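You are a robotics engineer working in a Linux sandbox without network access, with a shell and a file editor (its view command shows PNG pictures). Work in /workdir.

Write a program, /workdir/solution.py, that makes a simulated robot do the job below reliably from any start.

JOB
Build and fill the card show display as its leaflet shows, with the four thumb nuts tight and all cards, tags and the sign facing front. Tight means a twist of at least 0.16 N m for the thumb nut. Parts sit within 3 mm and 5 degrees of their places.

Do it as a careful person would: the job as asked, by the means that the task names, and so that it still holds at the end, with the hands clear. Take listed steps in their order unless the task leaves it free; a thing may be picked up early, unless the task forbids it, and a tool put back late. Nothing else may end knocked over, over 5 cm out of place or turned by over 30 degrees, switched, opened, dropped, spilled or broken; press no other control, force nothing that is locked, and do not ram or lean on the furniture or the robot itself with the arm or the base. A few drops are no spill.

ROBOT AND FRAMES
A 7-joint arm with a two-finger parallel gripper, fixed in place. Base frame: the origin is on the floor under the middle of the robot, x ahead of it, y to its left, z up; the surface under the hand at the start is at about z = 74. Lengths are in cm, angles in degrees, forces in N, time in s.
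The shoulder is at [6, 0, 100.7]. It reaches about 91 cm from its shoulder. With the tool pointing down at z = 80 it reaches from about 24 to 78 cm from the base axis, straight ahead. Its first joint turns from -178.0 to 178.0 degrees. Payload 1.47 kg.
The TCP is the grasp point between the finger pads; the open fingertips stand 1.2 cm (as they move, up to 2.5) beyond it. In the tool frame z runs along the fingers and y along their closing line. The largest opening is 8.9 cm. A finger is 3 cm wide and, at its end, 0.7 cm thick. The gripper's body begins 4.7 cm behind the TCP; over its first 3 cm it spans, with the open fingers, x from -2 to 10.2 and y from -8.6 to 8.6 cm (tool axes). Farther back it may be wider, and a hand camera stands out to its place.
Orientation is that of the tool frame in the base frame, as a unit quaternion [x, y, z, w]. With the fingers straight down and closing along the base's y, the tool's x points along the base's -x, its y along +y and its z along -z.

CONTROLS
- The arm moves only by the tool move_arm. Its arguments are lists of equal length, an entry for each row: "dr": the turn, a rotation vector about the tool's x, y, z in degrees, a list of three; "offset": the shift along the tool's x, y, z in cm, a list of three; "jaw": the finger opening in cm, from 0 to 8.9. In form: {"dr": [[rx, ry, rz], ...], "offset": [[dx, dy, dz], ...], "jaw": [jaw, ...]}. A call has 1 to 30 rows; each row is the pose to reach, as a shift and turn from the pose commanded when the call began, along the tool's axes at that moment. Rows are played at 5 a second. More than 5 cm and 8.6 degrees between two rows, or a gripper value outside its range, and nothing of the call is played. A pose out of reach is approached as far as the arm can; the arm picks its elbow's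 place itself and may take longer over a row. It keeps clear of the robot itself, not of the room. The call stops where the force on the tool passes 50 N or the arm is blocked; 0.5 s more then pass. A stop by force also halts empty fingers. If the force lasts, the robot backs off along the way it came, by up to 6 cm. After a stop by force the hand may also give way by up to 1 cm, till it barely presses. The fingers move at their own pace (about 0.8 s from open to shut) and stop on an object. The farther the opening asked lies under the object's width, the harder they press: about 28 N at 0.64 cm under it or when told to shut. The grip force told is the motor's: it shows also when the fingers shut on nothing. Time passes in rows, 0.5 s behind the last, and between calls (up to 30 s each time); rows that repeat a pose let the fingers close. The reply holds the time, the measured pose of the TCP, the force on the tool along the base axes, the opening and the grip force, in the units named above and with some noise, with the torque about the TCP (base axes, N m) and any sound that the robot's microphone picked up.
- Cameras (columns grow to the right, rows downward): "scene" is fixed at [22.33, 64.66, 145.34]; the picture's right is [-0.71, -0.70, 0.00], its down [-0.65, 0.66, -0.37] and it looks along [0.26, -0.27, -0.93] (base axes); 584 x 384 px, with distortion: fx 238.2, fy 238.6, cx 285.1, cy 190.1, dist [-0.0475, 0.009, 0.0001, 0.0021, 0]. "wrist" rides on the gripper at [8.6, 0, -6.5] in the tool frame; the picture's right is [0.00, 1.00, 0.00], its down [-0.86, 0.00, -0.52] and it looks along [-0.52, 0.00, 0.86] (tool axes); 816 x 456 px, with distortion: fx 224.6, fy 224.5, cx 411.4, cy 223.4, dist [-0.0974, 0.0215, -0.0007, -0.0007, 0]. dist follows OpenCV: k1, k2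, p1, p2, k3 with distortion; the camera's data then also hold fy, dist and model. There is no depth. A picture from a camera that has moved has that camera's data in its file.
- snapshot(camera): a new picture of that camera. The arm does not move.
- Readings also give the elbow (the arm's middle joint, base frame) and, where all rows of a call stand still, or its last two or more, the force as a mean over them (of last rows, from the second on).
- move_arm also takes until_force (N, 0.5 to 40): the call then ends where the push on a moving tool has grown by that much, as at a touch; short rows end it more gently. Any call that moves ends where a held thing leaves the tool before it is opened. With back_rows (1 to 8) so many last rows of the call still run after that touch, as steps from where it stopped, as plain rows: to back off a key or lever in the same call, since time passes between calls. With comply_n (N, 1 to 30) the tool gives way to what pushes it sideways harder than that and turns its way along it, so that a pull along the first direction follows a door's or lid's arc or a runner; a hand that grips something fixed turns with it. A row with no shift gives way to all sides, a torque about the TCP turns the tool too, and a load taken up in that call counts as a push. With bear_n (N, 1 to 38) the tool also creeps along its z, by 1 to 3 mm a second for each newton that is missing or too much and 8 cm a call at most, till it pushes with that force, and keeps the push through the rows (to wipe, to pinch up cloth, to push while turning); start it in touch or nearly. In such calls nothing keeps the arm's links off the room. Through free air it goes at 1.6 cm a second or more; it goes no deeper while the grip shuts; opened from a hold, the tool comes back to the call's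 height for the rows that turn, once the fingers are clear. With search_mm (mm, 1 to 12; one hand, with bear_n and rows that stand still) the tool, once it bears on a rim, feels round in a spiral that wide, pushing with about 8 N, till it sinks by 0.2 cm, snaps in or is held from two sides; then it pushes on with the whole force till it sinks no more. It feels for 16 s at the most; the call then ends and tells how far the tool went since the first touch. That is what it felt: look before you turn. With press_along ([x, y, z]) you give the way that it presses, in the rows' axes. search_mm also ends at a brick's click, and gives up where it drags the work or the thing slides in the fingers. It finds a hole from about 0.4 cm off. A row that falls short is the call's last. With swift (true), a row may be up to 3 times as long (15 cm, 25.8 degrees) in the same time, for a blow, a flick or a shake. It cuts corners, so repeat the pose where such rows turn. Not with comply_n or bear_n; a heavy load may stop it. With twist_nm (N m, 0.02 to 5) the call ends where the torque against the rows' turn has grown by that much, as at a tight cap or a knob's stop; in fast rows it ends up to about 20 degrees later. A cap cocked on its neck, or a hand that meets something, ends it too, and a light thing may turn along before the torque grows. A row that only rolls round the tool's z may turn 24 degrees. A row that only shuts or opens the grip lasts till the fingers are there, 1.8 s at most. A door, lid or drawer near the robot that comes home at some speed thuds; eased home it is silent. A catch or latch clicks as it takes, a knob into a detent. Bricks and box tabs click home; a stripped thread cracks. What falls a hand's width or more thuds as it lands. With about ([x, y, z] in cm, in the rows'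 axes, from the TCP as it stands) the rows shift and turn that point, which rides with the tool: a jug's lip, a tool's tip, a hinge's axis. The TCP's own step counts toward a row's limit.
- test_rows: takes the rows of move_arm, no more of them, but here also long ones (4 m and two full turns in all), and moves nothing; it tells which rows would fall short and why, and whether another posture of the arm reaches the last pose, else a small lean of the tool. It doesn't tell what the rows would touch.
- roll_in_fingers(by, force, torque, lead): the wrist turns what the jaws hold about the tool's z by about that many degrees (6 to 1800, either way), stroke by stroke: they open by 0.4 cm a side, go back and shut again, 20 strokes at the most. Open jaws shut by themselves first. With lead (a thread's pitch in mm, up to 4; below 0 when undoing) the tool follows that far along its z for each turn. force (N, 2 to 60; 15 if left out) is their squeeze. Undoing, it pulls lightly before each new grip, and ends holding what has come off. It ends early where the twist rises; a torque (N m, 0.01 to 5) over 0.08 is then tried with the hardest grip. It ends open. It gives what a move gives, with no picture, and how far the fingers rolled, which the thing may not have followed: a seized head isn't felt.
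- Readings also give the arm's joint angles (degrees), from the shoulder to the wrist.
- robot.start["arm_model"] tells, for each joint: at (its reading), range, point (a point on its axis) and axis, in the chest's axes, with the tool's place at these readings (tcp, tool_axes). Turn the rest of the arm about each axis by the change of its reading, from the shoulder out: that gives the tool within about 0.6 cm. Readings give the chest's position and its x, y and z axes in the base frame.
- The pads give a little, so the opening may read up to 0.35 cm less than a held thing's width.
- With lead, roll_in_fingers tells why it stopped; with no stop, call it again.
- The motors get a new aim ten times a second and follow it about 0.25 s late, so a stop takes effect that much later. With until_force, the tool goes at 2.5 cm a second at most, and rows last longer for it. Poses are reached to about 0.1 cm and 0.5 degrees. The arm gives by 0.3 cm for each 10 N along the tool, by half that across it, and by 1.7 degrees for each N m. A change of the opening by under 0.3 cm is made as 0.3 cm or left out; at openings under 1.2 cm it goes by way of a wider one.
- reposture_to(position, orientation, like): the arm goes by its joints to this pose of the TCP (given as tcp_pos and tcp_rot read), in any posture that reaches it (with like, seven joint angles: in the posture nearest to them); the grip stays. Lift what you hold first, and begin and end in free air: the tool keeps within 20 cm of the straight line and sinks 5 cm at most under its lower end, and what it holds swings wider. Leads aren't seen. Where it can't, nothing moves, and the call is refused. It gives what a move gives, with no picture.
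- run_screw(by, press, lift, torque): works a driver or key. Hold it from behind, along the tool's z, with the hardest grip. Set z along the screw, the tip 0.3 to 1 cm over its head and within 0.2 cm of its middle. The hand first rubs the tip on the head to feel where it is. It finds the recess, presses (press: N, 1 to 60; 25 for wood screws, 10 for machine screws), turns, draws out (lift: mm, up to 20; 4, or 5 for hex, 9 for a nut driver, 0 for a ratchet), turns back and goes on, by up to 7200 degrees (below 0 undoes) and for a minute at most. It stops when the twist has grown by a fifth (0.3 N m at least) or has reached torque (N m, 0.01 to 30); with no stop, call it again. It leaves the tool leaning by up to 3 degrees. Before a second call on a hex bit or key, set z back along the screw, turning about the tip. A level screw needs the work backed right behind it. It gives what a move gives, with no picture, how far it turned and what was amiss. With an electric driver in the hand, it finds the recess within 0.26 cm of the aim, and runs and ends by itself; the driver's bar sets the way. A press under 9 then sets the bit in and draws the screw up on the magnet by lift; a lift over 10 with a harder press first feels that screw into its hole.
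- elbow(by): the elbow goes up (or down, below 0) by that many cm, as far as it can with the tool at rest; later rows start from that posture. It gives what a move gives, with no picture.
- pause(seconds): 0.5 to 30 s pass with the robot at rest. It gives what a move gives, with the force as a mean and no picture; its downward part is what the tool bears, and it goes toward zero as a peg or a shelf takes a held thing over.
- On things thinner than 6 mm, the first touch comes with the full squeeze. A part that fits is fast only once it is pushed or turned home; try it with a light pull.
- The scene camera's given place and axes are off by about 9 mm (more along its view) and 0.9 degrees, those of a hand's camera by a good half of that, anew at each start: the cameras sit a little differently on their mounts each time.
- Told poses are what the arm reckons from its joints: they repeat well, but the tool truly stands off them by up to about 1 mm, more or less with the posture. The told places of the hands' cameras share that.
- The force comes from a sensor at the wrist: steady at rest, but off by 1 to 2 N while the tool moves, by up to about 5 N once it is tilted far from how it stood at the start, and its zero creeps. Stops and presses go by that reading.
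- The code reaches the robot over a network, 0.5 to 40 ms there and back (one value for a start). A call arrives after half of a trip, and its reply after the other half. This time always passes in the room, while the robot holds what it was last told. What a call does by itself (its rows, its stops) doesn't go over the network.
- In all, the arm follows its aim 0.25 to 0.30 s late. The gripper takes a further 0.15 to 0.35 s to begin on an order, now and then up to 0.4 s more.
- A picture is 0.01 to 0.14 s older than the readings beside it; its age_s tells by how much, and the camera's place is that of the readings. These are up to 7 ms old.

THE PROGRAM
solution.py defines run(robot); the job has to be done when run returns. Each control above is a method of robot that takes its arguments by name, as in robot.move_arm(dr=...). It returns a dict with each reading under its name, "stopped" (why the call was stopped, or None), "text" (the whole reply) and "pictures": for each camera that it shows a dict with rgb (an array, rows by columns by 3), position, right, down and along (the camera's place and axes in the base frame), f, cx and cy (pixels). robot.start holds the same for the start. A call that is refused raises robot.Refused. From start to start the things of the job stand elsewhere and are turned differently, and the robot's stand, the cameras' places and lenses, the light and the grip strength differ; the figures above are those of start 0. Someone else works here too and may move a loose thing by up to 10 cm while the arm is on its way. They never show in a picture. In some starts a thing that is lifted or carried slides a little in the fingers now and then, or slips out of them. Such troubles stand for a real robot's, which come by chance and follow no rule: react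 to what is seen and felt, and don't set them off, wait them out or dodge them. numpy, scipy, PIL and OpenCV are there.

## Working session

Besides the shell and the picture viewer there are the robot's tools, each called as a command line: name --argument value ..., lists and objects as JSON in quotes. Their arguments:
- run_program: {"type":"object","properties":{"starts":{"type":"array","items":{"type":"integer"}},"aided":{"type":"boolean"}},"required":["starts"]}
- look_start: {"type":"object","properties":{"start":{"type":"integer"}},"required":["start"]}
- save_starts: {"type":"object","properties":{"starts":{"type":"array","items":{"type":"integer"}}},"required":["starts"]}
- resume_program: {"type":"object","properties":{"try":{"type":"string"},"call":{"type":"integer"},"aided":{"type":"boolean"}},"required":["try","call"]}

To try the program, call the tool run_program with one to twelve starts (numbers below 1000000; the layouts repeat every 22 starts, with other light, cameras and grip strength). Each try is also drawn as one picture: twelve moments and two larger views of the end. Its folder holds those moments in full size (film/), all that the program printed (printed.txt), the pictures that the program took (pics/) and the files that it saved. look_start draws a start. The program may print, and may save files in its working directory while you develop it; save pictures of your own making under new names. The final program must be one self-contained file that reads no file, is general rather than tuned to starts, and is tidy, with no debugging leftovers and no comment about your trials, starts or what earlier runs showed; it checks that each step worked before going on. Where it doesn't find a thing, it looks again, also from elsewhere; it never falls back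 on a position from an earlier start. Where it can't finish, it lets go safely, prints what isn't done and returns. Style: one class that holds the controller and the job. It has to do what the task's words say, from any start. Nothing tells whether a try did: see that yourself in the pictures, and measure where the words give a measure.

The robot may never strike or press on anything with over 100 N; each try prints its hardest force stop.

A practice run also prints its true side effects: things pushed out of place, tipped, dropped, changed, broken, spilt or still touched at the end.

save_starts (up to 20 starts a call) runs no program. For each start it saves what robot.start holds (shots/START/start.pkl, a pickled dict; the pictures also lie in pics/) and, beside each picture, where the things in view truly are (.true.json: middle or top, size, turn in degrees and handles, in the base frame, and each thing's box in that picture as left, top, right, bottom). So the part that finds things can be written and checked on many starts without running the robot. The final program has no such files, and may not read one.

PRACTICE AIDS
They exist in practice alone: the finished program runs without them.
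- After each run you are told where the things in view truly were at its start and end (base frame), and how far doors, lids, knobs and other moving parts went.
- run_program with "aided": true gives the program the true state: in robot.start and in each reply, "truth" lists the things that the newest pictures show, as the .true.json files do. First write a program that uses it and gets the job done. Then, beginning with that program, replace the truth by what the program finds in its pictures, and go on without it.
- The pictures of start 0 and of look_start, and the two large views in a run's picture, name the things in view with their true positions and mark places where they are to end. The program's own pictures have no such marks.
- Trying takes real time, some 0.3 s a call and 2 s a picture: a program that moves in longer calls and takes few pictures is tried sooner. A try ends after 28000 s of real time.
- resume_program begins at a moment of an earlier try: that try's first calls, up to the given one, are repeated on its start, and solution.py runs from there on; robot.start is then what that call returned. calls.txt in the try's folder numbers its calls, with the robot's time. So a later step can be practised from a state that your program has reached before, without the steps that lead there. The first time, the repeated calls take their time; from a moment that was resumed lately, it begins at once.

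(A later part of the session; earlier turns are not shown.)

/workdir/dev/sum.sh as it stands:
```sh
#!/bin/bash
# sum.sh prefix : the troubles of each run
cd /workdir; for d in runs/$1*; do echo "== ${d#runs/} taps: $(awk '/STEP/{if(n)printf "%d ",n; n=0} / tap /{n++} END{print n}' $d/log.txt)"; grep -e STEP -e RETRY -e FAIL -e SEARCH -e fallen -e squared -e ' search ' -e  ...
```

run_program --starts '[121,122,123,124,125,126,127,128,129,130,131,132]' --aided true

```text
start 121: the program ran to its end; ended at 792 s after 452 calls; force stops 0; side effects: show rail1 is still touched; picture: runs/028_start121/film.png
truly, at the start (base frame, cm): display plinth middle [44.1, -3.2, 75.1], turned -88.0 degrees; slotted rail middle [45.0, -38.4, 76.0], turned 4.0 degrees; slotted rail middle [39.5, -44.2, 76.0], turned 9.0 degrees; stepped side middle [37.6, -32.8, 80.3], turned -86.0 degrees; stepped side middle [51.5, -31.8, 80.3], turned -86.0 degrees; red card slab middle [45.3, 36.5, 81.7], turned -85.0 degrees; blue card slab middle [31.5, 35.2, 81.7], turned -85.0 degrees; yellow card slab middle [54.4, 37.3, 81.7], turned -85.0 degrees; green card slab middle [40.7, 36.1, 81.7], turned -85.0 degrees; purple card slab middle [49.9, 36.9, 81.7], turned -85.0 degrees; orange card slab middle [36.1, 35.7, 81.7], turned -85.0 degrees; white price tag middle [38.6, 23.8, 77.0], turned -85.0 degrees; pink price tag middle [44.6, 24.4, 77.0], turned -85.0 degrees; teal price tag middle [32.6, 23.3, 77.0], turned -85.0 degrees; display sign middle [52.5, 25.3, 76.4], turned -85.0 degrees; thumb nut middle [34.1, -26.6, 75.6], turned 94.0 degrees
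truly, at the end (base frame, cm): display plinth middle [42.2, 2.3, 75.6], turned 17.0 degrees; slotted rail middle [45.0, -38.4, 76.0], turned 4.0 degrees; slotted rail middle [40.3, -8.0, 99.2], turned -124.0 degrees; stepped side middle [62.6, 8.7, 74.6], turned 63.0 degrees; stepped side middle [54.5, 20.9, 76.1], turned -85.0 degrees; red card slab middle [45.3, 36.5, 81.7], turned -85.0 degrees; blue card slab middle [31.5, 35.2, 81.7], turned -85.0 degrees; yellow card slab middle [54.4, 37.3, 81.7], turned -85.0 degrees; green card slab middle [40.7, 36.1, 81.7], turned -85.0 degrees; orange card slab middle [36.1, 35.7, 81.7], turned -85.0 degrees; white price tag middle [38.6, 23.8, 77.0], turned -85.0 degrees; pink price tag middle [44.6, 24.4, 77.0], turned -85.0 degrees; teal price tag middle [32.6, 23.3, 77.0], turned -85.0 degrees; thumb nut middle [34.1, -26.6, 75.6], turned 94.0 degrees; thumb nut middle [40.1, -27.6, 75.6], turned -82.0 degrees; thumb nut middle [47.1, -25.6, 75.6], turned 94.0 degrees
 the {step[0]}, {trouble}") from trouble
RuntimeError: at the lower rail, the plinth can't be found

start 122: the program ran to its end; ended at 2359 s after 982 calls; force stops 0; side effects: show orange on the floor; picture: runs/028_start122/film.png
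truly, at the start (base frame, cm): display plinth middle [35.0, 47.2, 75.1], turned -164.0 degrees; slotted rail middle [56.3, 20.0, 76.0], turned 47.0 degrees; slotted rail middle [63.1, 14.4, 75.9], turned 37.0 degrees; stepped side middle [47.1, 19.0, 80.3], turned -43.0 degrees; stepped side middle [56.6, 29.3, 80.3], turned -43.0 degrees; red card slab middle [6.1, 73.4, 81.7], turned -45.0 degrees; blue card slab middle [-3.7, 63.7, 81.7], turned -45.0 degrees; yellow card slab middle [12.7, 79.8, 81.7], turned -45.0 degrees; green card slab middle [2.8, 70.1, 81.7], turned -45.0 degrees; purple card slab middle [9.4, 76.6, 81.7], turned -45.0 degrees; orange card slab middle [-0.5, 66.9, 81.7], turned -45.0 degrees; white price tag middle [8.9, 59.3, 77.0], turned -45.0 degrees; pink price tag middle [13.2, 63.5, 77.0], turned -45.0 degrees; teal price tag middle [4.7, 55.1, 77.0], turned -45.0 degrees; display sign middle [18.8, 69.3, 76.4], turned -45.0 degrees; thumb nut middle [40.3, 21.2, 75.6], turned 137.0 degrees
truly, at the end (base frame, cm): display plinth middle [34.9, 47.1, 75.1], turned -164.0 degrees; slotted rail middle [35.3, 46.0, 79.5], turned 16.0 degrees; slotted rail middle [36.9, 40.3, 83.5], turned 16.0 degrees; stepped side middle [23.8, 39.5, 80.2], turned -164.0 degrees; red card slab middle [40.0, 53.2, 81.4], turned -164.0 degrees; blue card slab middle [27.5, 49.7, 81.4], turned -164.0 degrees; yellow card slab middle [41.6, 47.5, 85.8], turned -164.0 degrees; green card slab middle [29.2, 44.0, 85.8], turned -164.0 degrees; purple card slab middle [9.4, 76.6, 81.7], turned -45.0 degrees; white price tag middle [33.7, 51.4, 77.3], turned -164.0 degrees; pink price tag middle [35.3, 45.9, 81.7], turned -164.0 degrees; teal price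 tag middle [36.9, 40.3, 85.7], turned -164.0 degrees; display sign middle [32.6, 55.0, 76.7], turned -164.0 degrees; thumb nut middle [24.6, 36.7, 85.3], turned -112.0 degrees; thumb nut middle [47.5, 49.5, 81.3], turned -131.0 degrees; card slab board middle [8.8, 67.3, 75.2], turned -46.0 degrees
tep[0]}, {trouble}") from trouble
RuntimeError: at the orange card, it can't be grasped where it is

start 123: the program ran to its end; ended at 2914 s after 1262 calls; force stops 0; side effects: none; picture: runs/028_start123/film.png
truly, at the start (base frame, cm): display plinth middle [35.3, 39.4, 75.1], turned -118.0 degrees; slotted rail middle [60.9, 10.5, 76.0], turned 45.0 degrees; slotted rail middle [68.6, 5.3, 75.8], turned -146.0 degrees; stepped side middle [51.6, 9.9, 80.3], turned -45.0 degrees; stepped side middle [61.5, 19.8, 80.3], turned -45.0 degrees; red card slab middle [10.7, 64.0, 81.7], turned -45.0 degrees; blue card slab middle [0.9, 54.2, 81.7], turned -45.0 degrees; yellow card slab middle [17.2, 70.5, 81.7], turned -45.0 degrees; green card slab middle [7.4, 60.7, 81.7], turned -45.0 degrees; purple card slab middle [13.9, 67.2, 81.7], turned -45.0 degrees; orange card slab middle [4.2, 57.5, 81.7], turned -45.0 degrees; white price tag middle [13.6, 50.0, 77.0], turned -45.0 degrees; pink price tag middle [17.9, 54.2, 77.0], turned -45.0 degrees; teal price tag middle [9.4, 45.7, 77.0], turned -45.0 degrees; display sign middle [23.4, 60.0, 76.4], turned -45.0 degrees; thumb nut middle [44.9, 12.4, 75.6], turned 135.0 degrees
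truly, at the end (base frame, cm): display plinth middle [35.3, 39.4, 75.1], turned -118.0 degrees; slotted rail middle [36.4, 38.8, 79.5], turned 62.0 degrees; slotted rail middle [41.6, 36.1, 83.5], turned -118.0 degrees; stepped side middle [32.9, 26.1, 80.2], turned -118.0 degrees; stepped side middle [45.0, 48.7, 80.2], turned -118.0 degrees; red card slab middle [34.4, 47.2, 81.4], turned -118.0 degrees; blue card slab middle [28.3, 35.7, 81.4], turned -118.0 degrees; yellow card slab middle [39.8, 44.4, 85.8], turned -118.0 degrees; green card slab middle [33.5, 33.0, 85.8], turned -118.0 degrees; purple card slab middle [44.6, 41.7, 89.8], turned -118.0 degrees; orange card slab middle [38.6, 30.2, 89.8], turned -118.0 degrees; white price tag middle [31.3, 41.4, 77.3], turned -118.0 degrees; pink price tag middle [36.4, 38.7, 81.7], turned -118.0 degrees; teal price tag middle [41.6, 36.0, 85.7], turned -118.0 degrees; display sign middle [28.0, 43.1, 76.7], turned -118.0 degrees; thumb nut middle [35.6, 24.7, 85.3], turned 160.0 degrees

start 124: the program ran to its end; ended at 3145 s after 1397 calls; force stops 0; side effects: none; picture: runs/028_start124/film.png
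truly, at the start (base frame, cm): display plinth middle [40.2, 38.6, 75.1], turned -158.0 degrees; slotted rail middle [65.1, 13.7, 76.0], turned 49.0 degrees; slotted rail middle [69.3, 10.0, 76.0], turned 49.0 degrees; stepped side middle [55.9, 12.4, 80.3], turned -41.0 degrees; stepped side middle [65.0, 23.0, 80.3], turned -41.0 degrees; red card slab middle [14.2, 67.5, 81.7], turned -45.0 degrees; blue card slab middle [4.5, 57.8, 81.7], turned -45.0 degrees; yellow card slab middle [20.7, 74.0, 81.7], turned -45.0 degrees; green card slab middle [11.0, 64.3, 81.7], turned -45.0 degrees; purple card slab middle [17.5, 70.8, 81.7], turned -45.0 degrees; orange card slab middle [7.7, 61.0, 81.7], turned -45.0 degrees; white price tag middle [17.2, 53.5, 77.0], turned -45.0 degrees; pink price tag middle [21.4, 57.8, 77.0], turned -45.0 degrees; teal price tag middle [12.9, 49.3, 77.0], turned -45.0 degrees; display sign middle [26.9, 63.6, 76.4], turned -45.0 degrees; thumb nut middle [50.1, 14.7, 75.6], turned -117.0 degrees
truly, at the end (base frame, cm): display plinth middle [40.2, 38.6, 75.1], turned -158.0 degrees; slotted rail middle [40.5, 37.5, 79.5], turned 23.0 degrees; slotted rail middle [42.9, 32.0, 83.5], turned 22.0 degrees; stepped side middle [29.9, 29.8, 80.2], turned -158.0 degrees; stepped side middle [53.6, 39.6, 80.2], turned -158.0 degrees; red card slab middle [44.7, 44.8, 81.4], turned -158.0 degrees; blue card slab middle [32.5, 40.3, 81.4], turned -158.0 degrees; yellow card slab middle [46.5, 39.9, 85.8], turned -157.0 degrees; green card slab middle [34.7, 34.5, 85.8], turned -157.0 degrees; purple card slab middle [48.9, 34.5, 89.8], turned -158.0 degrees; orange card slab middle [36.9, 29.5, 89.8], turned -158.0 degrees; white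 price tag middle [38.5, 42.7, 77.3], turned -158.0 degrees; pink price tag middle [40.6, 37.4, 81.7], turned -157.0 degrees; teal price tag middle [42.8, 32.0, 85.7], turned -158.0 degrees; display sign middle [37.0, 46.1, 76.7], turned -158.0 degrees; thumb nut middle [54.7, 36.8, 85.3], turned 122.0 degrees

start 125: the program ran to its end; ended at 3667 s after 1636 calls; force stops 0; side effects: none; picture: runs/028_start125/film.png
truly, at the start (base frame, cm): display plinth middle [39.1, 40.7, 75.1], turned 131.0 degrees; slotted rail middle [67.2, 11.3, 76.0], turned 42.0 degrees; slotted rail middle [68.1, 4.0, 76.0], turned -133.0 degrees; stepped side middle [57.9, 11.3, 80.3], turned -48.0 degrees; stepped side middle [68.4, 20.6, 80.3], turned -48.0 degrees; red card slab middle [14.2, 67.5, 81.7], turned -45.0 degrees; blue card slab middle [4.5, 57.8, 81.7], turned -45.0 degrees; yellow card slab middle [20.7, 74.0, 81.7], turned -45.0 degrees; green card slab middle [11.0, 64.3, 81.7], turned -45.0 degrees; purple card slab middle [17.5, 70.8, 81.7], turned -45.0 degrees; orange card slab middle [7.7, 61.0, 81.7], turned -45.0 degrees; white price tag middle [17.2, 53.5, 77.0], turned -45.0 degrees; pink price tag middle [21.4, 57.8, 77.0], turned -45.0 degrees; teal price tag middle [12.9, 49.3, 77.0], turned -45.0 degrees; display sign middle [26.9, 63.6, 76.4], turned -45.0 degrees; thumb nut middle [51.3, 14.1, 75.6], turned 132.0 degrees
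truly, at the end (base frame, cm): display plinth middle [39.1, 40.7, 75.1], turned 131.0 degrees; slotted rail middle [38.2, 39.8, 79.5], turned 131.0 degrees; slotted rail middle [33.6, 36.0, 83.5], turned -49.0 degrees; stepped side middle [44.3, 28.3, 80.2], turned 131.0 degrees; stepped side middle [27.5, 47.6, 80.2], turned 131.0 degrees; red card slab middle [46.6, 38.6, 81.4], turned 131.0 degrees; blue card slab middle [38.5, 48.9, 81.4], turned 131.0 degrees; yellow card slab middle [42.5, 34.9, 85.8], turned 131.0 degrees; green card slab middle [33.9, 44.8, 85.8], turned 131.0 degrees; purple card slab middle [37.6, 30.9, 89.8], turned 131.0 degrees; orange card slab middle [29.7, 41.3, 89.8], turned 131.0 degrees; white price tag middle [42.5, 43.7, 77.3], turned 131.0 degrees; pink price tag middle [38.2, 39.8, 81.7], turned 131.0 degrees; teal price tag middle [33.6, 36.1, 85.7], turned 131.0 degrees; display sign middle [45.2, 46.0, 76.7], turned 131.0 degrees; thumb nut middle [42.0, 26.3, 85.3], turned -166.0 degrees

start 126: the program ran to its end; ended at 2675 s after 1143 calls; force stops 0; side effects: none; picture: runs/028_start126/film.png
truly, at the start (base frame, cm): display plinth middle [24.6, 46.3, 75.1], turned 38.0 degrees; slotted rail middle [49.0, 20.3, 76.0], turned 44.0 degrees; slotted rail middle [56.9, 15.2, 75.8], turned 27.0 degrees; stepped side middle [39.7, 19.8, 80.3], turned -46.0 degrees; stepped side middle [49.7, 29.5, 80.3], turned -46.0 degrees; red card slab middle [2.9, 70.3, 81.7], turned -44.0 degrees; blue card slab middle [-6.7, 60.3, 81.7], turned -44.0 degrees; yellow card slab middle [9.3, 76.9, 81.7], turned -44.0 degrees; green card slab middle [-0.3, 66.9, 81.7], turned -44.0 degrees; purple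 card slab middle [6.1, 73.6, 81.7], turned -44.0 degrees; orange card slab middle [-3.5, 63.6, 81.7], turned -44.0 degrees; white price tag middle [6.1, 56.3, 77.0], turned -44.0 degrees; pink price tag middle [10.3, 60.6, 77.0], turned -44.0 degrees; teal price tag middle [1.9, 52.0, 77.0], turned -44.0 degrees; display sign middle [15.7, 66.5, 76.4], turned -44.0 degrees; thumb nut middle [33.0, 22.3, 75.6], turned 134.0 degrees
truly, at the end (base frame, cm): display plinth middle [24.6, 46.3, 75.1], turned 38.0 degrees; slotted rail middle [20.3, 52.1, 83.5], turned 38.0 degrees; slotted rail middle [23.8, 47.2, 79.5], turned 38.0 degrees; stepped side middle [32.2, 57.5, 80.2], turned 37.0 degrees; stepped side middle [12.0, 41.8, 80.2], turned 38.0 degrees; red card slab middle [22.1, 38.9, 81.4], turned 38.0 degrees; blue card slab middle [32.2, 47.1, 81.4], turned 38.0 degrees; yellow card slab middle [18.7, 43.2, 85.8], turned 38.0 degrees; green card slab middle [28.6, 51.6, 85.8], turned 38.0 degrees; purple card slab middle [15.1, 48.1, 89.8], turned 38.0 degrees; orange card slab middle [25.1, 56.4, 89.8], turned 38.0 degrees; white price tag middle [27.4, 42.8, 77.3], turned 38.0 degrees; pink price tag middle [23.9, 47.3, 81.7], turned 38.0 degrees; teal price tag middle [20.3, 52.1, 85.7], turned 38.0 degrees; display sign middle [29.6, 39.9, 76.7], turned 38.0 degrees; thumb nut middle [30.3, 59.8, 85.3], turned -119.0 degrees

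start 127: the program ran to its end; ended at 2842 s after 1228 calls; force stops 0; side effects: none; picture: runs/028_start127/film.png
truly, at the start (base frame, cm): display plinth middle [34.9, 42.8, 75.1], turned 128.0 degrees; slotted rail middle [62.0, 15.3, 76.0], turned 54.0 degrees; slotted rail middle [66.6, 12.0, 76.0], turned 54.0 degrees; stepped side middle [53.0, 13.2, 80.3], turned -36.0 degrees; stepped side middle [61.2, 24.6, 80.3], turned -36.0 degrees; red card slab middle [10.7, 71.1, 81.7], turned -45.0 degrees; blue card slab middle [0.9, 61.3, 81.7], turned -45.0 degrees; yellow card slab middle [17.2, 77.6, 81.7], turned -45.0 degrees; green card slab middle [7.4, 67.8, 81.7], turned -45.0 degrees; purple card slab middle [13.9, 74.3, 81.7], turned -45.0 degrees; orange card slab middle [4.2, 64.6, 81.7], turned -45.0 degrees; white price tag middle [13.6, 57.1, 77.0], turned -45.0 degrees; pink price tag middle [17.9, 61.3, 77.0], turned -45.0 degrees; teal price tag middle [9.4, 52.8, 77.0], turned -45.0 degrees; display sign middle [23.4, 67.1, 76.4], turned -45.0 degrees; thumb nut middle [45.9, 14.6, 75.6], turned 144.0 degrees
truly, at the end (base frame, cm): display plinth middle [34.9, 42.8, 75.1], turned 128.0 degrees; slotted rail middle [33.9, 42.1, 79.5], turned 128.0 degrees; slotted rail middle [29.2, 38.4, 83.5], turned 128.0 degrees; stepped side middle [39.4, 30.2, 80.2], turned 128.0 degrees; stepped side middle [23.7, 50.4, 80.2], turned 127.0 degrees; red card slab middle [42.4, 40.3, 81.4], turned 128.0 degrees; blue card slab middle [34.4, 50.7, 81.4], turned 128.0 degrees; yellow card slab middle [37.6, 36.6, 85.8], turned 128.0 degrees; green card slab middle [29.9, 47.1, 85.8], turned 128.0 degrees; purple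 card slab middle [32.9, 32.9, 89.8], turned 128.0 degrees; orange card slab middle [25.2, 43.4, 89.8], turned 128.0 degrees; white price tag middle [38.4, 45.5, 77.3], turned 128.0 degrees; pink price tag middle [33.9, 42.1, 81.7], turned 128.0 degrees; teal price tag middle [29.2, 38.4, 85.7], turned 128.0 degrees; display sign middle [41.3, 47.8, 76.7], turned 128.0 degrees; thumb nut middle [37.0, 28.3, 85.3], turned -109.0 degrees

start 128: the program ran to its end; ended at 2013 s after 797 calls; force stops 0; side effects: none; picture: runs/028_start128/film.png
truly, at the start (base frame, cm): display plinth middle [50.4, 13.9, 75.1], turned -143.0 degrees; slotted rail middle [46.7, -19.9, 76.0], turned 0.0 degrees; slotted rail middle [47.7, -30.8, 75.8], turned -8.0 degrees; stepped side middle [43.1, -15.8, 80.3], turned -91.0 degrees; stepped side middle [57.1, -16.0, 80.3], turned -91.0 degrees; red card slab middle [51.1, 51.1, 81.7], turned -89.0 degrees; blue card slab middle [37.3, 51.0, 81.7], turned -89.0 degrees; yellow card slab middle [60.3, 51.2, 81.7], turned -89.0 degrees; green card slab middle [46.5, 51.1, 81.7], turned -89.0 degrees; purple card slab middle [55.7, 51.2, 81.7], turned -89.0 degrees; orange card slab middle [41.9, 51.0, 81.7], turned -89.0 degrees; white price tag middle [43.4, 39.1, 77.0], turned -89.0 degrees; pink price tag middle [49.4, 39.1, 77.0], turned -89.0 degrees; teal price tag middle [37.4, 39.0, 77.0], turned -89.0 degrees; display sign middle [57.4, 39.4, 76.4], turned -89.0 degrees; thumb nut middle [40.2, -9.3, 75.6], turned 89.0 degrees
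truly, at the end (base frame, cm): display plinth middle [50.5, 13.9, 75.1], turned -143.0 degrees; slotted rail middle [46.4, -51.1, 75.4], turned 88.0 degrees; stepped side middle [42.8, 2.8, 80.2], turned -143.0 degrees; red card slab middle [51.1, 51.1, 81.7], turned -89.0 degrees; yellow card slab middle [60.3, 51.2, 81.7], turned -89.0 degrees; green card slab middle [46.5, 51.1, 81.7], turned -89.0 degrees; purple card slab middle [55.7, 51.2, 81.7], turned -89.0 degrees; thumb nut middle [40.3, -9.0, 75.6], turned 89.0 degrees; display parts board middle [50.1, -17.4, 75.0], turned -92.0 degrees; red t-shirt middle [80.3, -39.0, 77.2], its own corners (two of the hem, then the upper outer ends) [[72.4, -39.5, 74.1], [79.6, -38.7, 74.1], [85.2, -48.9, 74.1], [74.8, -31.3, 74.1]], the middle of its top edge [88.7, -41.3, 74.5], 20% lying open
ror(f"at the {step[0]}, {trouble}") from trouble
RuntimeError: at the upper rail, it can't be found

start 129: the program ran to its end; ended at 793 s after 348 calls; force stops 0; side effects: none; picture: runs/028_start129/film.png
truly, at the start (base frame, cm): display plinth middle [44.3, -4.0, 75.1], turned -173.0 degrees; slotted rail middle [45.1, -35.4, 76.0], turned 1.0 degrees; slotted rail middle [44.6, -50.6, 75.1], turned 163.0 degrees; stepped side middle [38.0, -29.4, 80.3], turned -89.0 degrees; stepped side middle [52.0, -29.1, 80.3], turned -89.0 degrees; red card slab middle [47.4, 35.9, 81.7], turned -91.0 degrees; blue card slab middle [33.6, 36.2, 81.7], turned -91.0 degrees; yellow card slab middle [56.6, 35.8, 81.7], turned -91.0 degrees; green card slab middle [42.8, 36.0, 81.7], turned -91.0 degrees; purple card slab middle [52.0, 35.9, 81.7], turned -91.0 degrees; orange card slab middle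 [38.2, 36.1, 81.7], turned -91.0 degrees; white price tag middle [39.3, 24.1, 77.0], turned -91.0 degrees; pink price tag middle [45.3, 24.0, 77.0], turned -91.0 degrees; teal price tag middle [33.3, 24.2, 77.0], turned -91.0 degrees; display sign middle [53.3, 24.0, 76.4], turned -91.0 degrees; thumb nut middle [34.9, -22.9, 75.6], turned 91.0 degrees
truly, at the end (base frame, cm): display plinth middle [44.3, -4.0, 75.1], turned -173.0 degrees; slotted rail middle [45.1, -35.4, 76.0], turned 1.0 degrees; slotted rail middle [45.4, -49.8, 75.4], turned 171.0 degrees; stepped side middle [32.1, -9.8, 80.2], turned -173.0 degrees; stepped side middle [57.5, -6.6, 80.2], turned -173.0 degrees; red card slab middle [47.4, 35.9, 81.7], turned -91.0 degrees; blue card slab middle [33.6, 36.2, 81.7], turned -91.0 degrees; yellow card slab middle [56.6, 35.8, 81.7], turned -91.0 degrees; green card slab middle [42.8, 36.0, 81.7], turned -91.0 degrees; purple card slab middle [52.0, 35.9, 81.7], turned -91.0 degrees; orange card slab middle [38.2, 36.1, 81.7], turned -91.0 degrees; white price tag middle [39.3, 24.1, 77.0], turned -91.0 degrees; pink price tag middle [45.3, 24.0, 77.0], turned -91.0 degrees; teal price tag middle [33.3, 24.2, 77.0], turned -91.0 degrees; display sign middle [53.3, 24.0, 76.4], turned -91.0 degrees; thumb nut middle [34.9, -22.9, 75.6], turned 91.0 degrees
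f"at the {step[0]}, {trouble}") from trouble
RuntimeError: at the lower rail, it isn't where it was

start 130: the program ran to its end; ended at 1810 s after 689 calls; force stops 0; side effects: none; picture: runs/028_start130/film.png
truly, at the start (base frame, cm): display plinth middle [39.6, 38.8, 75.1], turned 51.0 degrees; slotted rail middle [65.1, 15.1, 76.0], turned -142.0 degrees; slotted rail middle [68.4, 10.1, 76.0], turned 45.0 degrees; stepped side middle [55.2, 13.4, 80.3], turned -45.0 degrees; stepped side middle [65.1, 23.3, 80.3], turned -45.0 degrees; red card slab middle [16.8, 65.1, 81.7], turned -46.0 degrees; blue card slab middle [6.9, 55.5, 81.7], turned -46.0 degrees; yellow card slab middle [23.4, 71.5, 81.7], turned -46.0 degrees; green card slab middle [13.5, 61.9, 81.7], turned -46.0 degrees; purple card slab middle [20.1, 68.3, 81.7], turned -46.0 degrees; orange card slab middle [10.2, 58.7, 81.7], turned -46.0 degrees; white price tag middle [19.6, 51.0, 77.0], turned -46.0 degrees; pink price tag middle [23.9, 55.2, 77.0], turned -46.0 degrees; teal price tag middle [15.3, 46.9, 77.0], turned -46.0 degrees; display sign middle [29.5, 61.0, 76.4], turned -46.0 degrees; thumb nut middle [46.7, 16.8, 75.6], turned 166.0 degrees
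truly, at the end (base frame, cm): display plinth middle [39.6, 38.8, 75.1], turned 52.0 degrees; slotted rail middle [38.6, 39.5, 79.5], turned -128.0 degrees; slotted rail middle [34.0, 43.3, 83.5], turned 52.0 degrees; stepped side middle [44.2, 51.5, 80.2], turned 51.0 degrees; stepped side middle [28.4, 31.3, 80.2], turned 52.0 degrees; red card slab middle [39.0, 30.9, 81.4], turned 52.0 degrees; blue card slab middle [46.9, 41.2, 81.4], turned 52.0 degrees; yellow card slab middle [23.4, 71.5, 81.7], turned -46.0 degrees; green card slab middle [15.4, 63.3, 77.9], turned -46.0 degrees; purple card slab middle [20.4, 68.6, 81.7], turned -46.0 degrees; orange card slab middle [9.9, 58.3, 81.7], turned -46.0 degrees; white price tag middle [43.0, 36.1, 77.3], turned 52.0 degrees; pink price tag middle [38.6, 39.5, 81.7], turned 52.0 degrees; teal price tag middle [34.0, 43.4, 85.7], turned 52.0 degrees; display sign middle [46.0, 33.8, 76.7], turned 52.0 degrees; thumb nut middle [41.8, 53.3, 85.3], turned -64.0 degrees
step[0]}, {trouble}") from trouble
RuntimeError: at the green card, it can't be grasped where it is

start 131: the program ran to its end; ended at 2866 s after 1146 calls; force stops 0; side effects: show blue on the floor; picture: runs/028_start131/film.png
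truly, at the start (base frame, cm): display plinth middle [33.6, 36.9, 75.1], turned -119.0 degrees; slotted rail middle [61.6, 10.4, 76.0], turned 51.0 degrees; slotted rail middle [66.0, 6.9, 76.0], turned 51.0 degrees; stepped side middle [52.5, 8.8, 80.3], turned -39.0 degrees; stepped side middle [61.3, 19.7, 80.3], turned -39.0 degrees; red card slab middle [9.8, 61.1, 81.7], turned -44.0 degrees; blue card slab middle [0.1, 51.2, 81.7], turned -44.0 degrees; yellow card slab middle [16.2, 67.7, 81.7], turned -44.0 degrees; green card slab middle [6.5, 57.8, 81.7], turned -44.0 degrees; purple card slab middle [13.0, 64.4, 81.7], turned -44.0 degrees; orange card slab middle [3.3, 54.5, 81.7], turned -44.0 degrees; white price tag middle [12.9, 47.1, 77.0], turned -44.0 degrees; pink price tag middle [17.1, 51.4, 77.0], turned -44.0 degrees; teal price tag middle [8.7, 42.8, 77.0], turned -44.0 degrees; display sign middle [22.5, 57.3, 76.4], turned -44.0 degrees; thumb nut middle [45.5, 10.6, 75.6], turned 141.0 degrees
truly, at the end (base frame, cm): display plinth middle [33.6, 36.9, 75.1], turned -119.0 degrees; slotted rail middle [34.7, 36.3, 79.5], turned 61.0 degrees; slotted rail middle [39.9, 33.4, 83.5], turned 61.0 degrees; stepped side middle [31.1, 23.6, 80.2], turned -119.0 degrees; stepped side middle [43.5, 46.0, 80.2], turned -119.0 degrees; red card slab middle [9.8, 61.1, 81.7], turned -44.0 degrees; blue card slab middle [-90.5, 80.0, 0.3], turned 70.0 degrees; yellow card slab middle [16.2, 67.7, 81.7], turned -44.0 degrees; green card slab middle [6.6, 57.8, 81.7], turned -44.0 degrees; purple card slab middle [13.0, 64.4, 81.7], turned -44.0 degrees; orange card slab middle [3.3, 54.5, 81.7], turned -44.0 degrees; white price tag middle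 [29.7, 39.1, 77.3], turned -119.0 degrees; pink price tag middle [34.8, 36.3, 81.7], turned -119.0 degrees; teal price tag middle [39.9, 33.4, 85.7], turned -119.0 degrees; display sign middle [26.5, 40.9, 76.7], turned -119.0 degrees; thumb nut middle [33.7, 22.1, 85.3], turned -36.0 degrees
rror(f"at the {step[0]}, {trouble}") from trouble
RuntimeError: at the blue card, it can't be found

start 132: the program ran to its end; ended at 3089 s after 1344 calls; force stops 0; side effects: none; picture: runs/028_start132/film.png
truly, at the start (base frame, cm): display plinth middle [40.2, 39.7, 75.1], turned -72.0 degrees; slotted rail middle [68.0, 17.6, 76.0], turned 45.0 degrees; slotted rail middle [71.0, 7.6, 75.8], turned 27.0 degrees; stepped side middle [58.7, 17.0, 80.3], turned -45.0 degrees; stepped side middle [68.6, 26.9, 80.3], turned -45.0 degrees; red card slab middle [17.7, 71.1, 81.7], turned -45.0 degrees; blue card slab middle [8.0, 61.3, 81.7], turned -45.0 degrees; yellow card slab middle [24.3, 77.6, 81.7], turned -45.0 degrees; green card slab middle [14.5, 67.8, 81.7], turned -45.0 degrees; purple card slab middle [21.0, 74.3, 81.7], turned -45.0 degrees; orange card slab middle [11.2, 64.6, 81.7], turned -45.0 degrees; white price tag middle [20.7, 57.1, 77.0], turned -45.0 degrees; pink price tag middle [25.0, 61.3, 77.0], turned -45.0 degrees; teal price tag middle [16.5, 52.8, 77.0], turned -45.0 degrees; display sign middle [30.5, 67.1, 76.4], turned -45.0 degrees; thumb nut middle [52.0, 19.4, 75.6], turned 135.0 degrees
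truly, at the end (base frame, cm): display plinth middle [40.2, 39.7, 75.1], turned -72.0 degrees; slotted rail middle [47.1, 42.0, 83.5], turned 108.0 degrees; slotted rail middle [41.3, 40.1, 79.5], turned 108.0 degrees; stepped side middle [40.2, 53.2, 80.2], turned -72.0 degrees; stepped side middle [48.1, 28.9, 80.2], turned -72.0 degrees; red card slab middle [33.9, 44.6, 81.4], turned -72.0 degrees; blue card slab middle [37.9, 32.2, 81.4], turned -72.0 degrees; yellow card slab middle [39.5, 46.4, 85.8], turned -72.0 degrees; green card slab middle [43.4, 33.9, 85.8], turned -72.0 degrees; purple card slab middle [45.1, 48.2, 89.8], turned -72.0 degrees; orange card slab middle [49.1, 35.8, 89.8], turned -72.0 degrees; white price tag middle [35.8, 38.3, 77.3], turned -72.0 degrees; pink price tag middle [41.3, 40.1, 81.7], turned -72.0 degrees; teal price tag middle [47.1, 42.0, 85.7], turned -72.0 degrees; display sign middle [32.4, 37.2, 76.7], turned -72.0 degrees; thumb nut middle [51.0, 29.8, 85.3], turned 35.0 degrees
```

```bash
cd /workdir; dev/sum.sh 028 7 | cut -c1-125 | grep -v -e TILTS -e 'for i,st'; cat runs/028*/log.txt | grep EXP | awk '{k=$4" "$5; t=$NF; if(t=="!!")t=$(NF-1); if($6<-0.2)t=-t; c[k" "t]++} END{for(x in c)print x,c[x]}' | sort -k1,1n -k2,2n -k3,3n | awk '{k=$1" slow="$2; s[k]=s[k]" "$3"°:"$4} END{for(k in s)print k,s[k]}'
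```

```text
== 028_start121 taps: 2 1 34 0
lower rail: [325] RETRY it doesn't go onto its studs []
lower rail: [521] RETRY it doesn't go onto its studs []
lower rail: [531] SEARCH plinth
lower rail: [564] RETRY the plinth can't be found [('stepped side', [62.6, 8.7, 74.6], 63.0, 90), ('stepped side', [54.5, 20.
lower rail: [576] SEARCH plinth
lower rail: [610] RETRY the plinth can't be found [('stepped side', [62.6, 8.7, 74.6], 63.0, 90), ('stepped side', [54.5, 20.
lower rail: [622] SEARCH plinth
== 028_start122 taps: 20 8 1 1 1 1 1 1 1 1 5 1 1 1 1 4 0
orange card: [2225] RETRY TOSSED [('orange card slab', [-8.5, 59.6, 75.6], -51.0, 124)]
orange card: [2289] RETRY the fingers missed it [('orange card slab', [-26.7, 37.0, .3], -125.0, 90)]
orange card: [2332] RETRY it can't be grasped where it is [('orange card slab', [-26.7, 37.0, .3], -125.0, 90)]
orange card: [2341] RETRY it can't be grasped where it is [('orange card slab', [-26.7, 37.0, .3], -125.0, 90)]
orange card: [2345] RETRY it can't be grasped where it is [('orange card slab', [-26.7, 37.0, .3], -125.0, 90)]
orange card: [2350] RETRY it can't be grasped where it is [('orange card slab', [-26.7, 37.0, .3], -125.0, 90)]
orange card: [2354] RETRY it can't be grasped where it is [('orange card slab', [-26.7, 37.0, .3], -125.0, 90)]
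== 028_start123 taps: 3 1 1 3 2 1 1 1 1 1 1 1 3 1 1 1 1 1 0
right side: [166] RETRY TOSSED []
lower left nut: [307] RETRY it isn't where it was []
upper right nut: [1040] RETRY TOSSED []
blue card: [1670] RETRY TOSSED [('blue card slab', [2.9, 56.2, 82.9], -46.0, 20)]
purple card: [2692] END whi1 []
== 028_start124 taps: 1 1 1 1 3 3 5 8 1 8 1 1 1 1 1 3 1 1 0
right side: [151] RETRY TOSSED []
lower rail: [255] RETRY it isn't where it was []
upper left nut: [823] RETRY TOSSED []
upper left nut: [885] RETRY it isn't where it was []
upper left nut: [942] RETRY it slipped out of the fingers []
pink tag: [1657] RETRY it slipped out of the fingers []
== 028_start125 taps: 1 1 1 3 1 6 1 2 3 3 3 3 1 3 1 8 1 1 0
lower left nut: [263] RETRY TOSSED []
lower left nut: [313] RETRY it isn't where it was []
lower right nut: [600] RETRY TOSSED []
upper rail: [872] RETRY TOSSED []
upper right nut: [1214] RETRY it isn't where it was []
upper right nut: [1265] RETRY it isn't where it was []
upper right nut: [1567] RETRY the fingers missed it []
== 028_start126 taps: 1 2 1 1 1 1 1 2 1 1 1 1 1 1 1 2 1 3 0
purple card: [2079] RETRY TOSSED [('purple card slab', [-2.0, 64.4, 77.1], -46.0, 88)]
purple card: [2447] END red2 pur2 []
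== 028_start127 taps: 1 2 1 1 1 1 1 1 1 1 1 1 1 1 1 2 1 2 0
left side: [105] RETRY TOSSED []
upper right nut: [978] RETRY TOSSED []
red card: [1763] RETRY TOSSED []
purple card: [2619] END []
== 028_start128 taps: 8 1 1 1 1 0
left side: [98] RETRY TOSSED []
lower rail: [330] RETRY it slipped out of the fingers []
lower rail: [451] RETRY it slipped out of the fingers []
lower rail: [549] RETRY it can't be found []
lower rail: [657] RETRY it can't be found []
upper rail: [1309] RETRY it isn't where it was []
upper rail: [1406] RETRY it can't be found []
== 028_start129 taps: 1 1 0
lower rail: [191] RETRY it slipped out of the fingers []
lower rail: [291] RETRY it can't be found []
lower rail: [409] RETRY it isn't where it was []
lower rail: [469] RETRY it isn't where it was []
lower rail: [564] RETRY it can't be found []
lower rail: [630] RETRY it isn't where it was []
lower rail: [726] RETRY it can't be found []
== 028_start130 taps: 1 1 1 1 2 1 1 2 1 1 1 1 1 1 0
lower rail: [204] RETRY it slipped out of the fingers []
green card: [1733] RETRY TOSSED [('green card slab', [15.4, 63.3, 77.9], -46.0, 81)]
green card: [1770] RETRY it can't be grasped where it is [('green card slab', [15.4, 63.3, 77.9], -46.0, 81)]
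green card: [1779] RETRY it can't be grasped where it is [('green card slab', [15.4, 63.3, 77.9], -46.0, 81)]
green card: [1785] RETRY it can't be grasped where it is [('green card slab', [15.4, 63.3, 77.9], -46.0, 81)]
green card: [1792] RETRY it can't be grasped where it is [('green card slab', [15.4, 63.3, 77.9], -46.0, 81)]
green card: [1798] RETRY it can't be grasped where it is [('green card slab', [15.4, 63.3, 77.9], -46.0, 81)]
== 028_start131 taps: 5 1 1 1 1 1 1 3 1 1 1 1 0
right side: [193] RETRY TOSSED []
right side: [252] RETRY it slipped out of the fingers [('stepped side', [53.1, 9.6, 81.0], -39.0, 10)]
upper right nut: [1063] RETRY TOSSED [('thumb nut', [49.5, 9.5, 76.1], 22.0, 90)]
upper right nut: [1125] RETRY the fingers missed it [('thumb nut', [49.8, 9.7, 76.1], 23.0, 90)]
upper right nut: [1191] RETRY the fingers missed it [('thumb nut', [50.0, 10.1, 76.1], 24.0, 90)]
upper right nut: [1270] RETRY the fingers missed it [('thumb nut', [50.3, 10.3, 76.1], 26.0, 90)]
teal tag: [1928] RETRY it slipped out of the fingers []
== 028_start132 taps: 1 1 1 1 1 1 1 1 1 1 1 1 1 1 1 2 1 2 0
right side: [171] RETRY TOSSED []
upper left nut: [780] RETRY TOSSED [('thumb nut', [54.5, 17.3, 76.1], -44.0, 90)]
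upper right nut: [1060] RETRY the fingers missed it [('thumb nut', [54.0, 18.0, 76.1], 136.0, 90)]
upper right nut: [1117] RETRY the fingers missed it [('thumb nut', [54.8, 17.4, 76.1], -43.0, 90)]
upper right nut: [1179] RETRY the fingers missed it [('thumb nut', [55.0, 17.4, 76.1], -42.0, 90)]
upper right nut: [1244] RETRY the fingers missed it [('thumb nut', [54.2, 18.4, 76.1], 139.0, 90)]
1.1 slow=0  -4°:2 0°:8 2°:8
1.1 slow=1  0°:5 2°:6 4°:7
0.4 slow=1  0°:9 2°:1 4°:8
0.01 slow=0  -4°:2 0°:11 2°:4 4°:1
```

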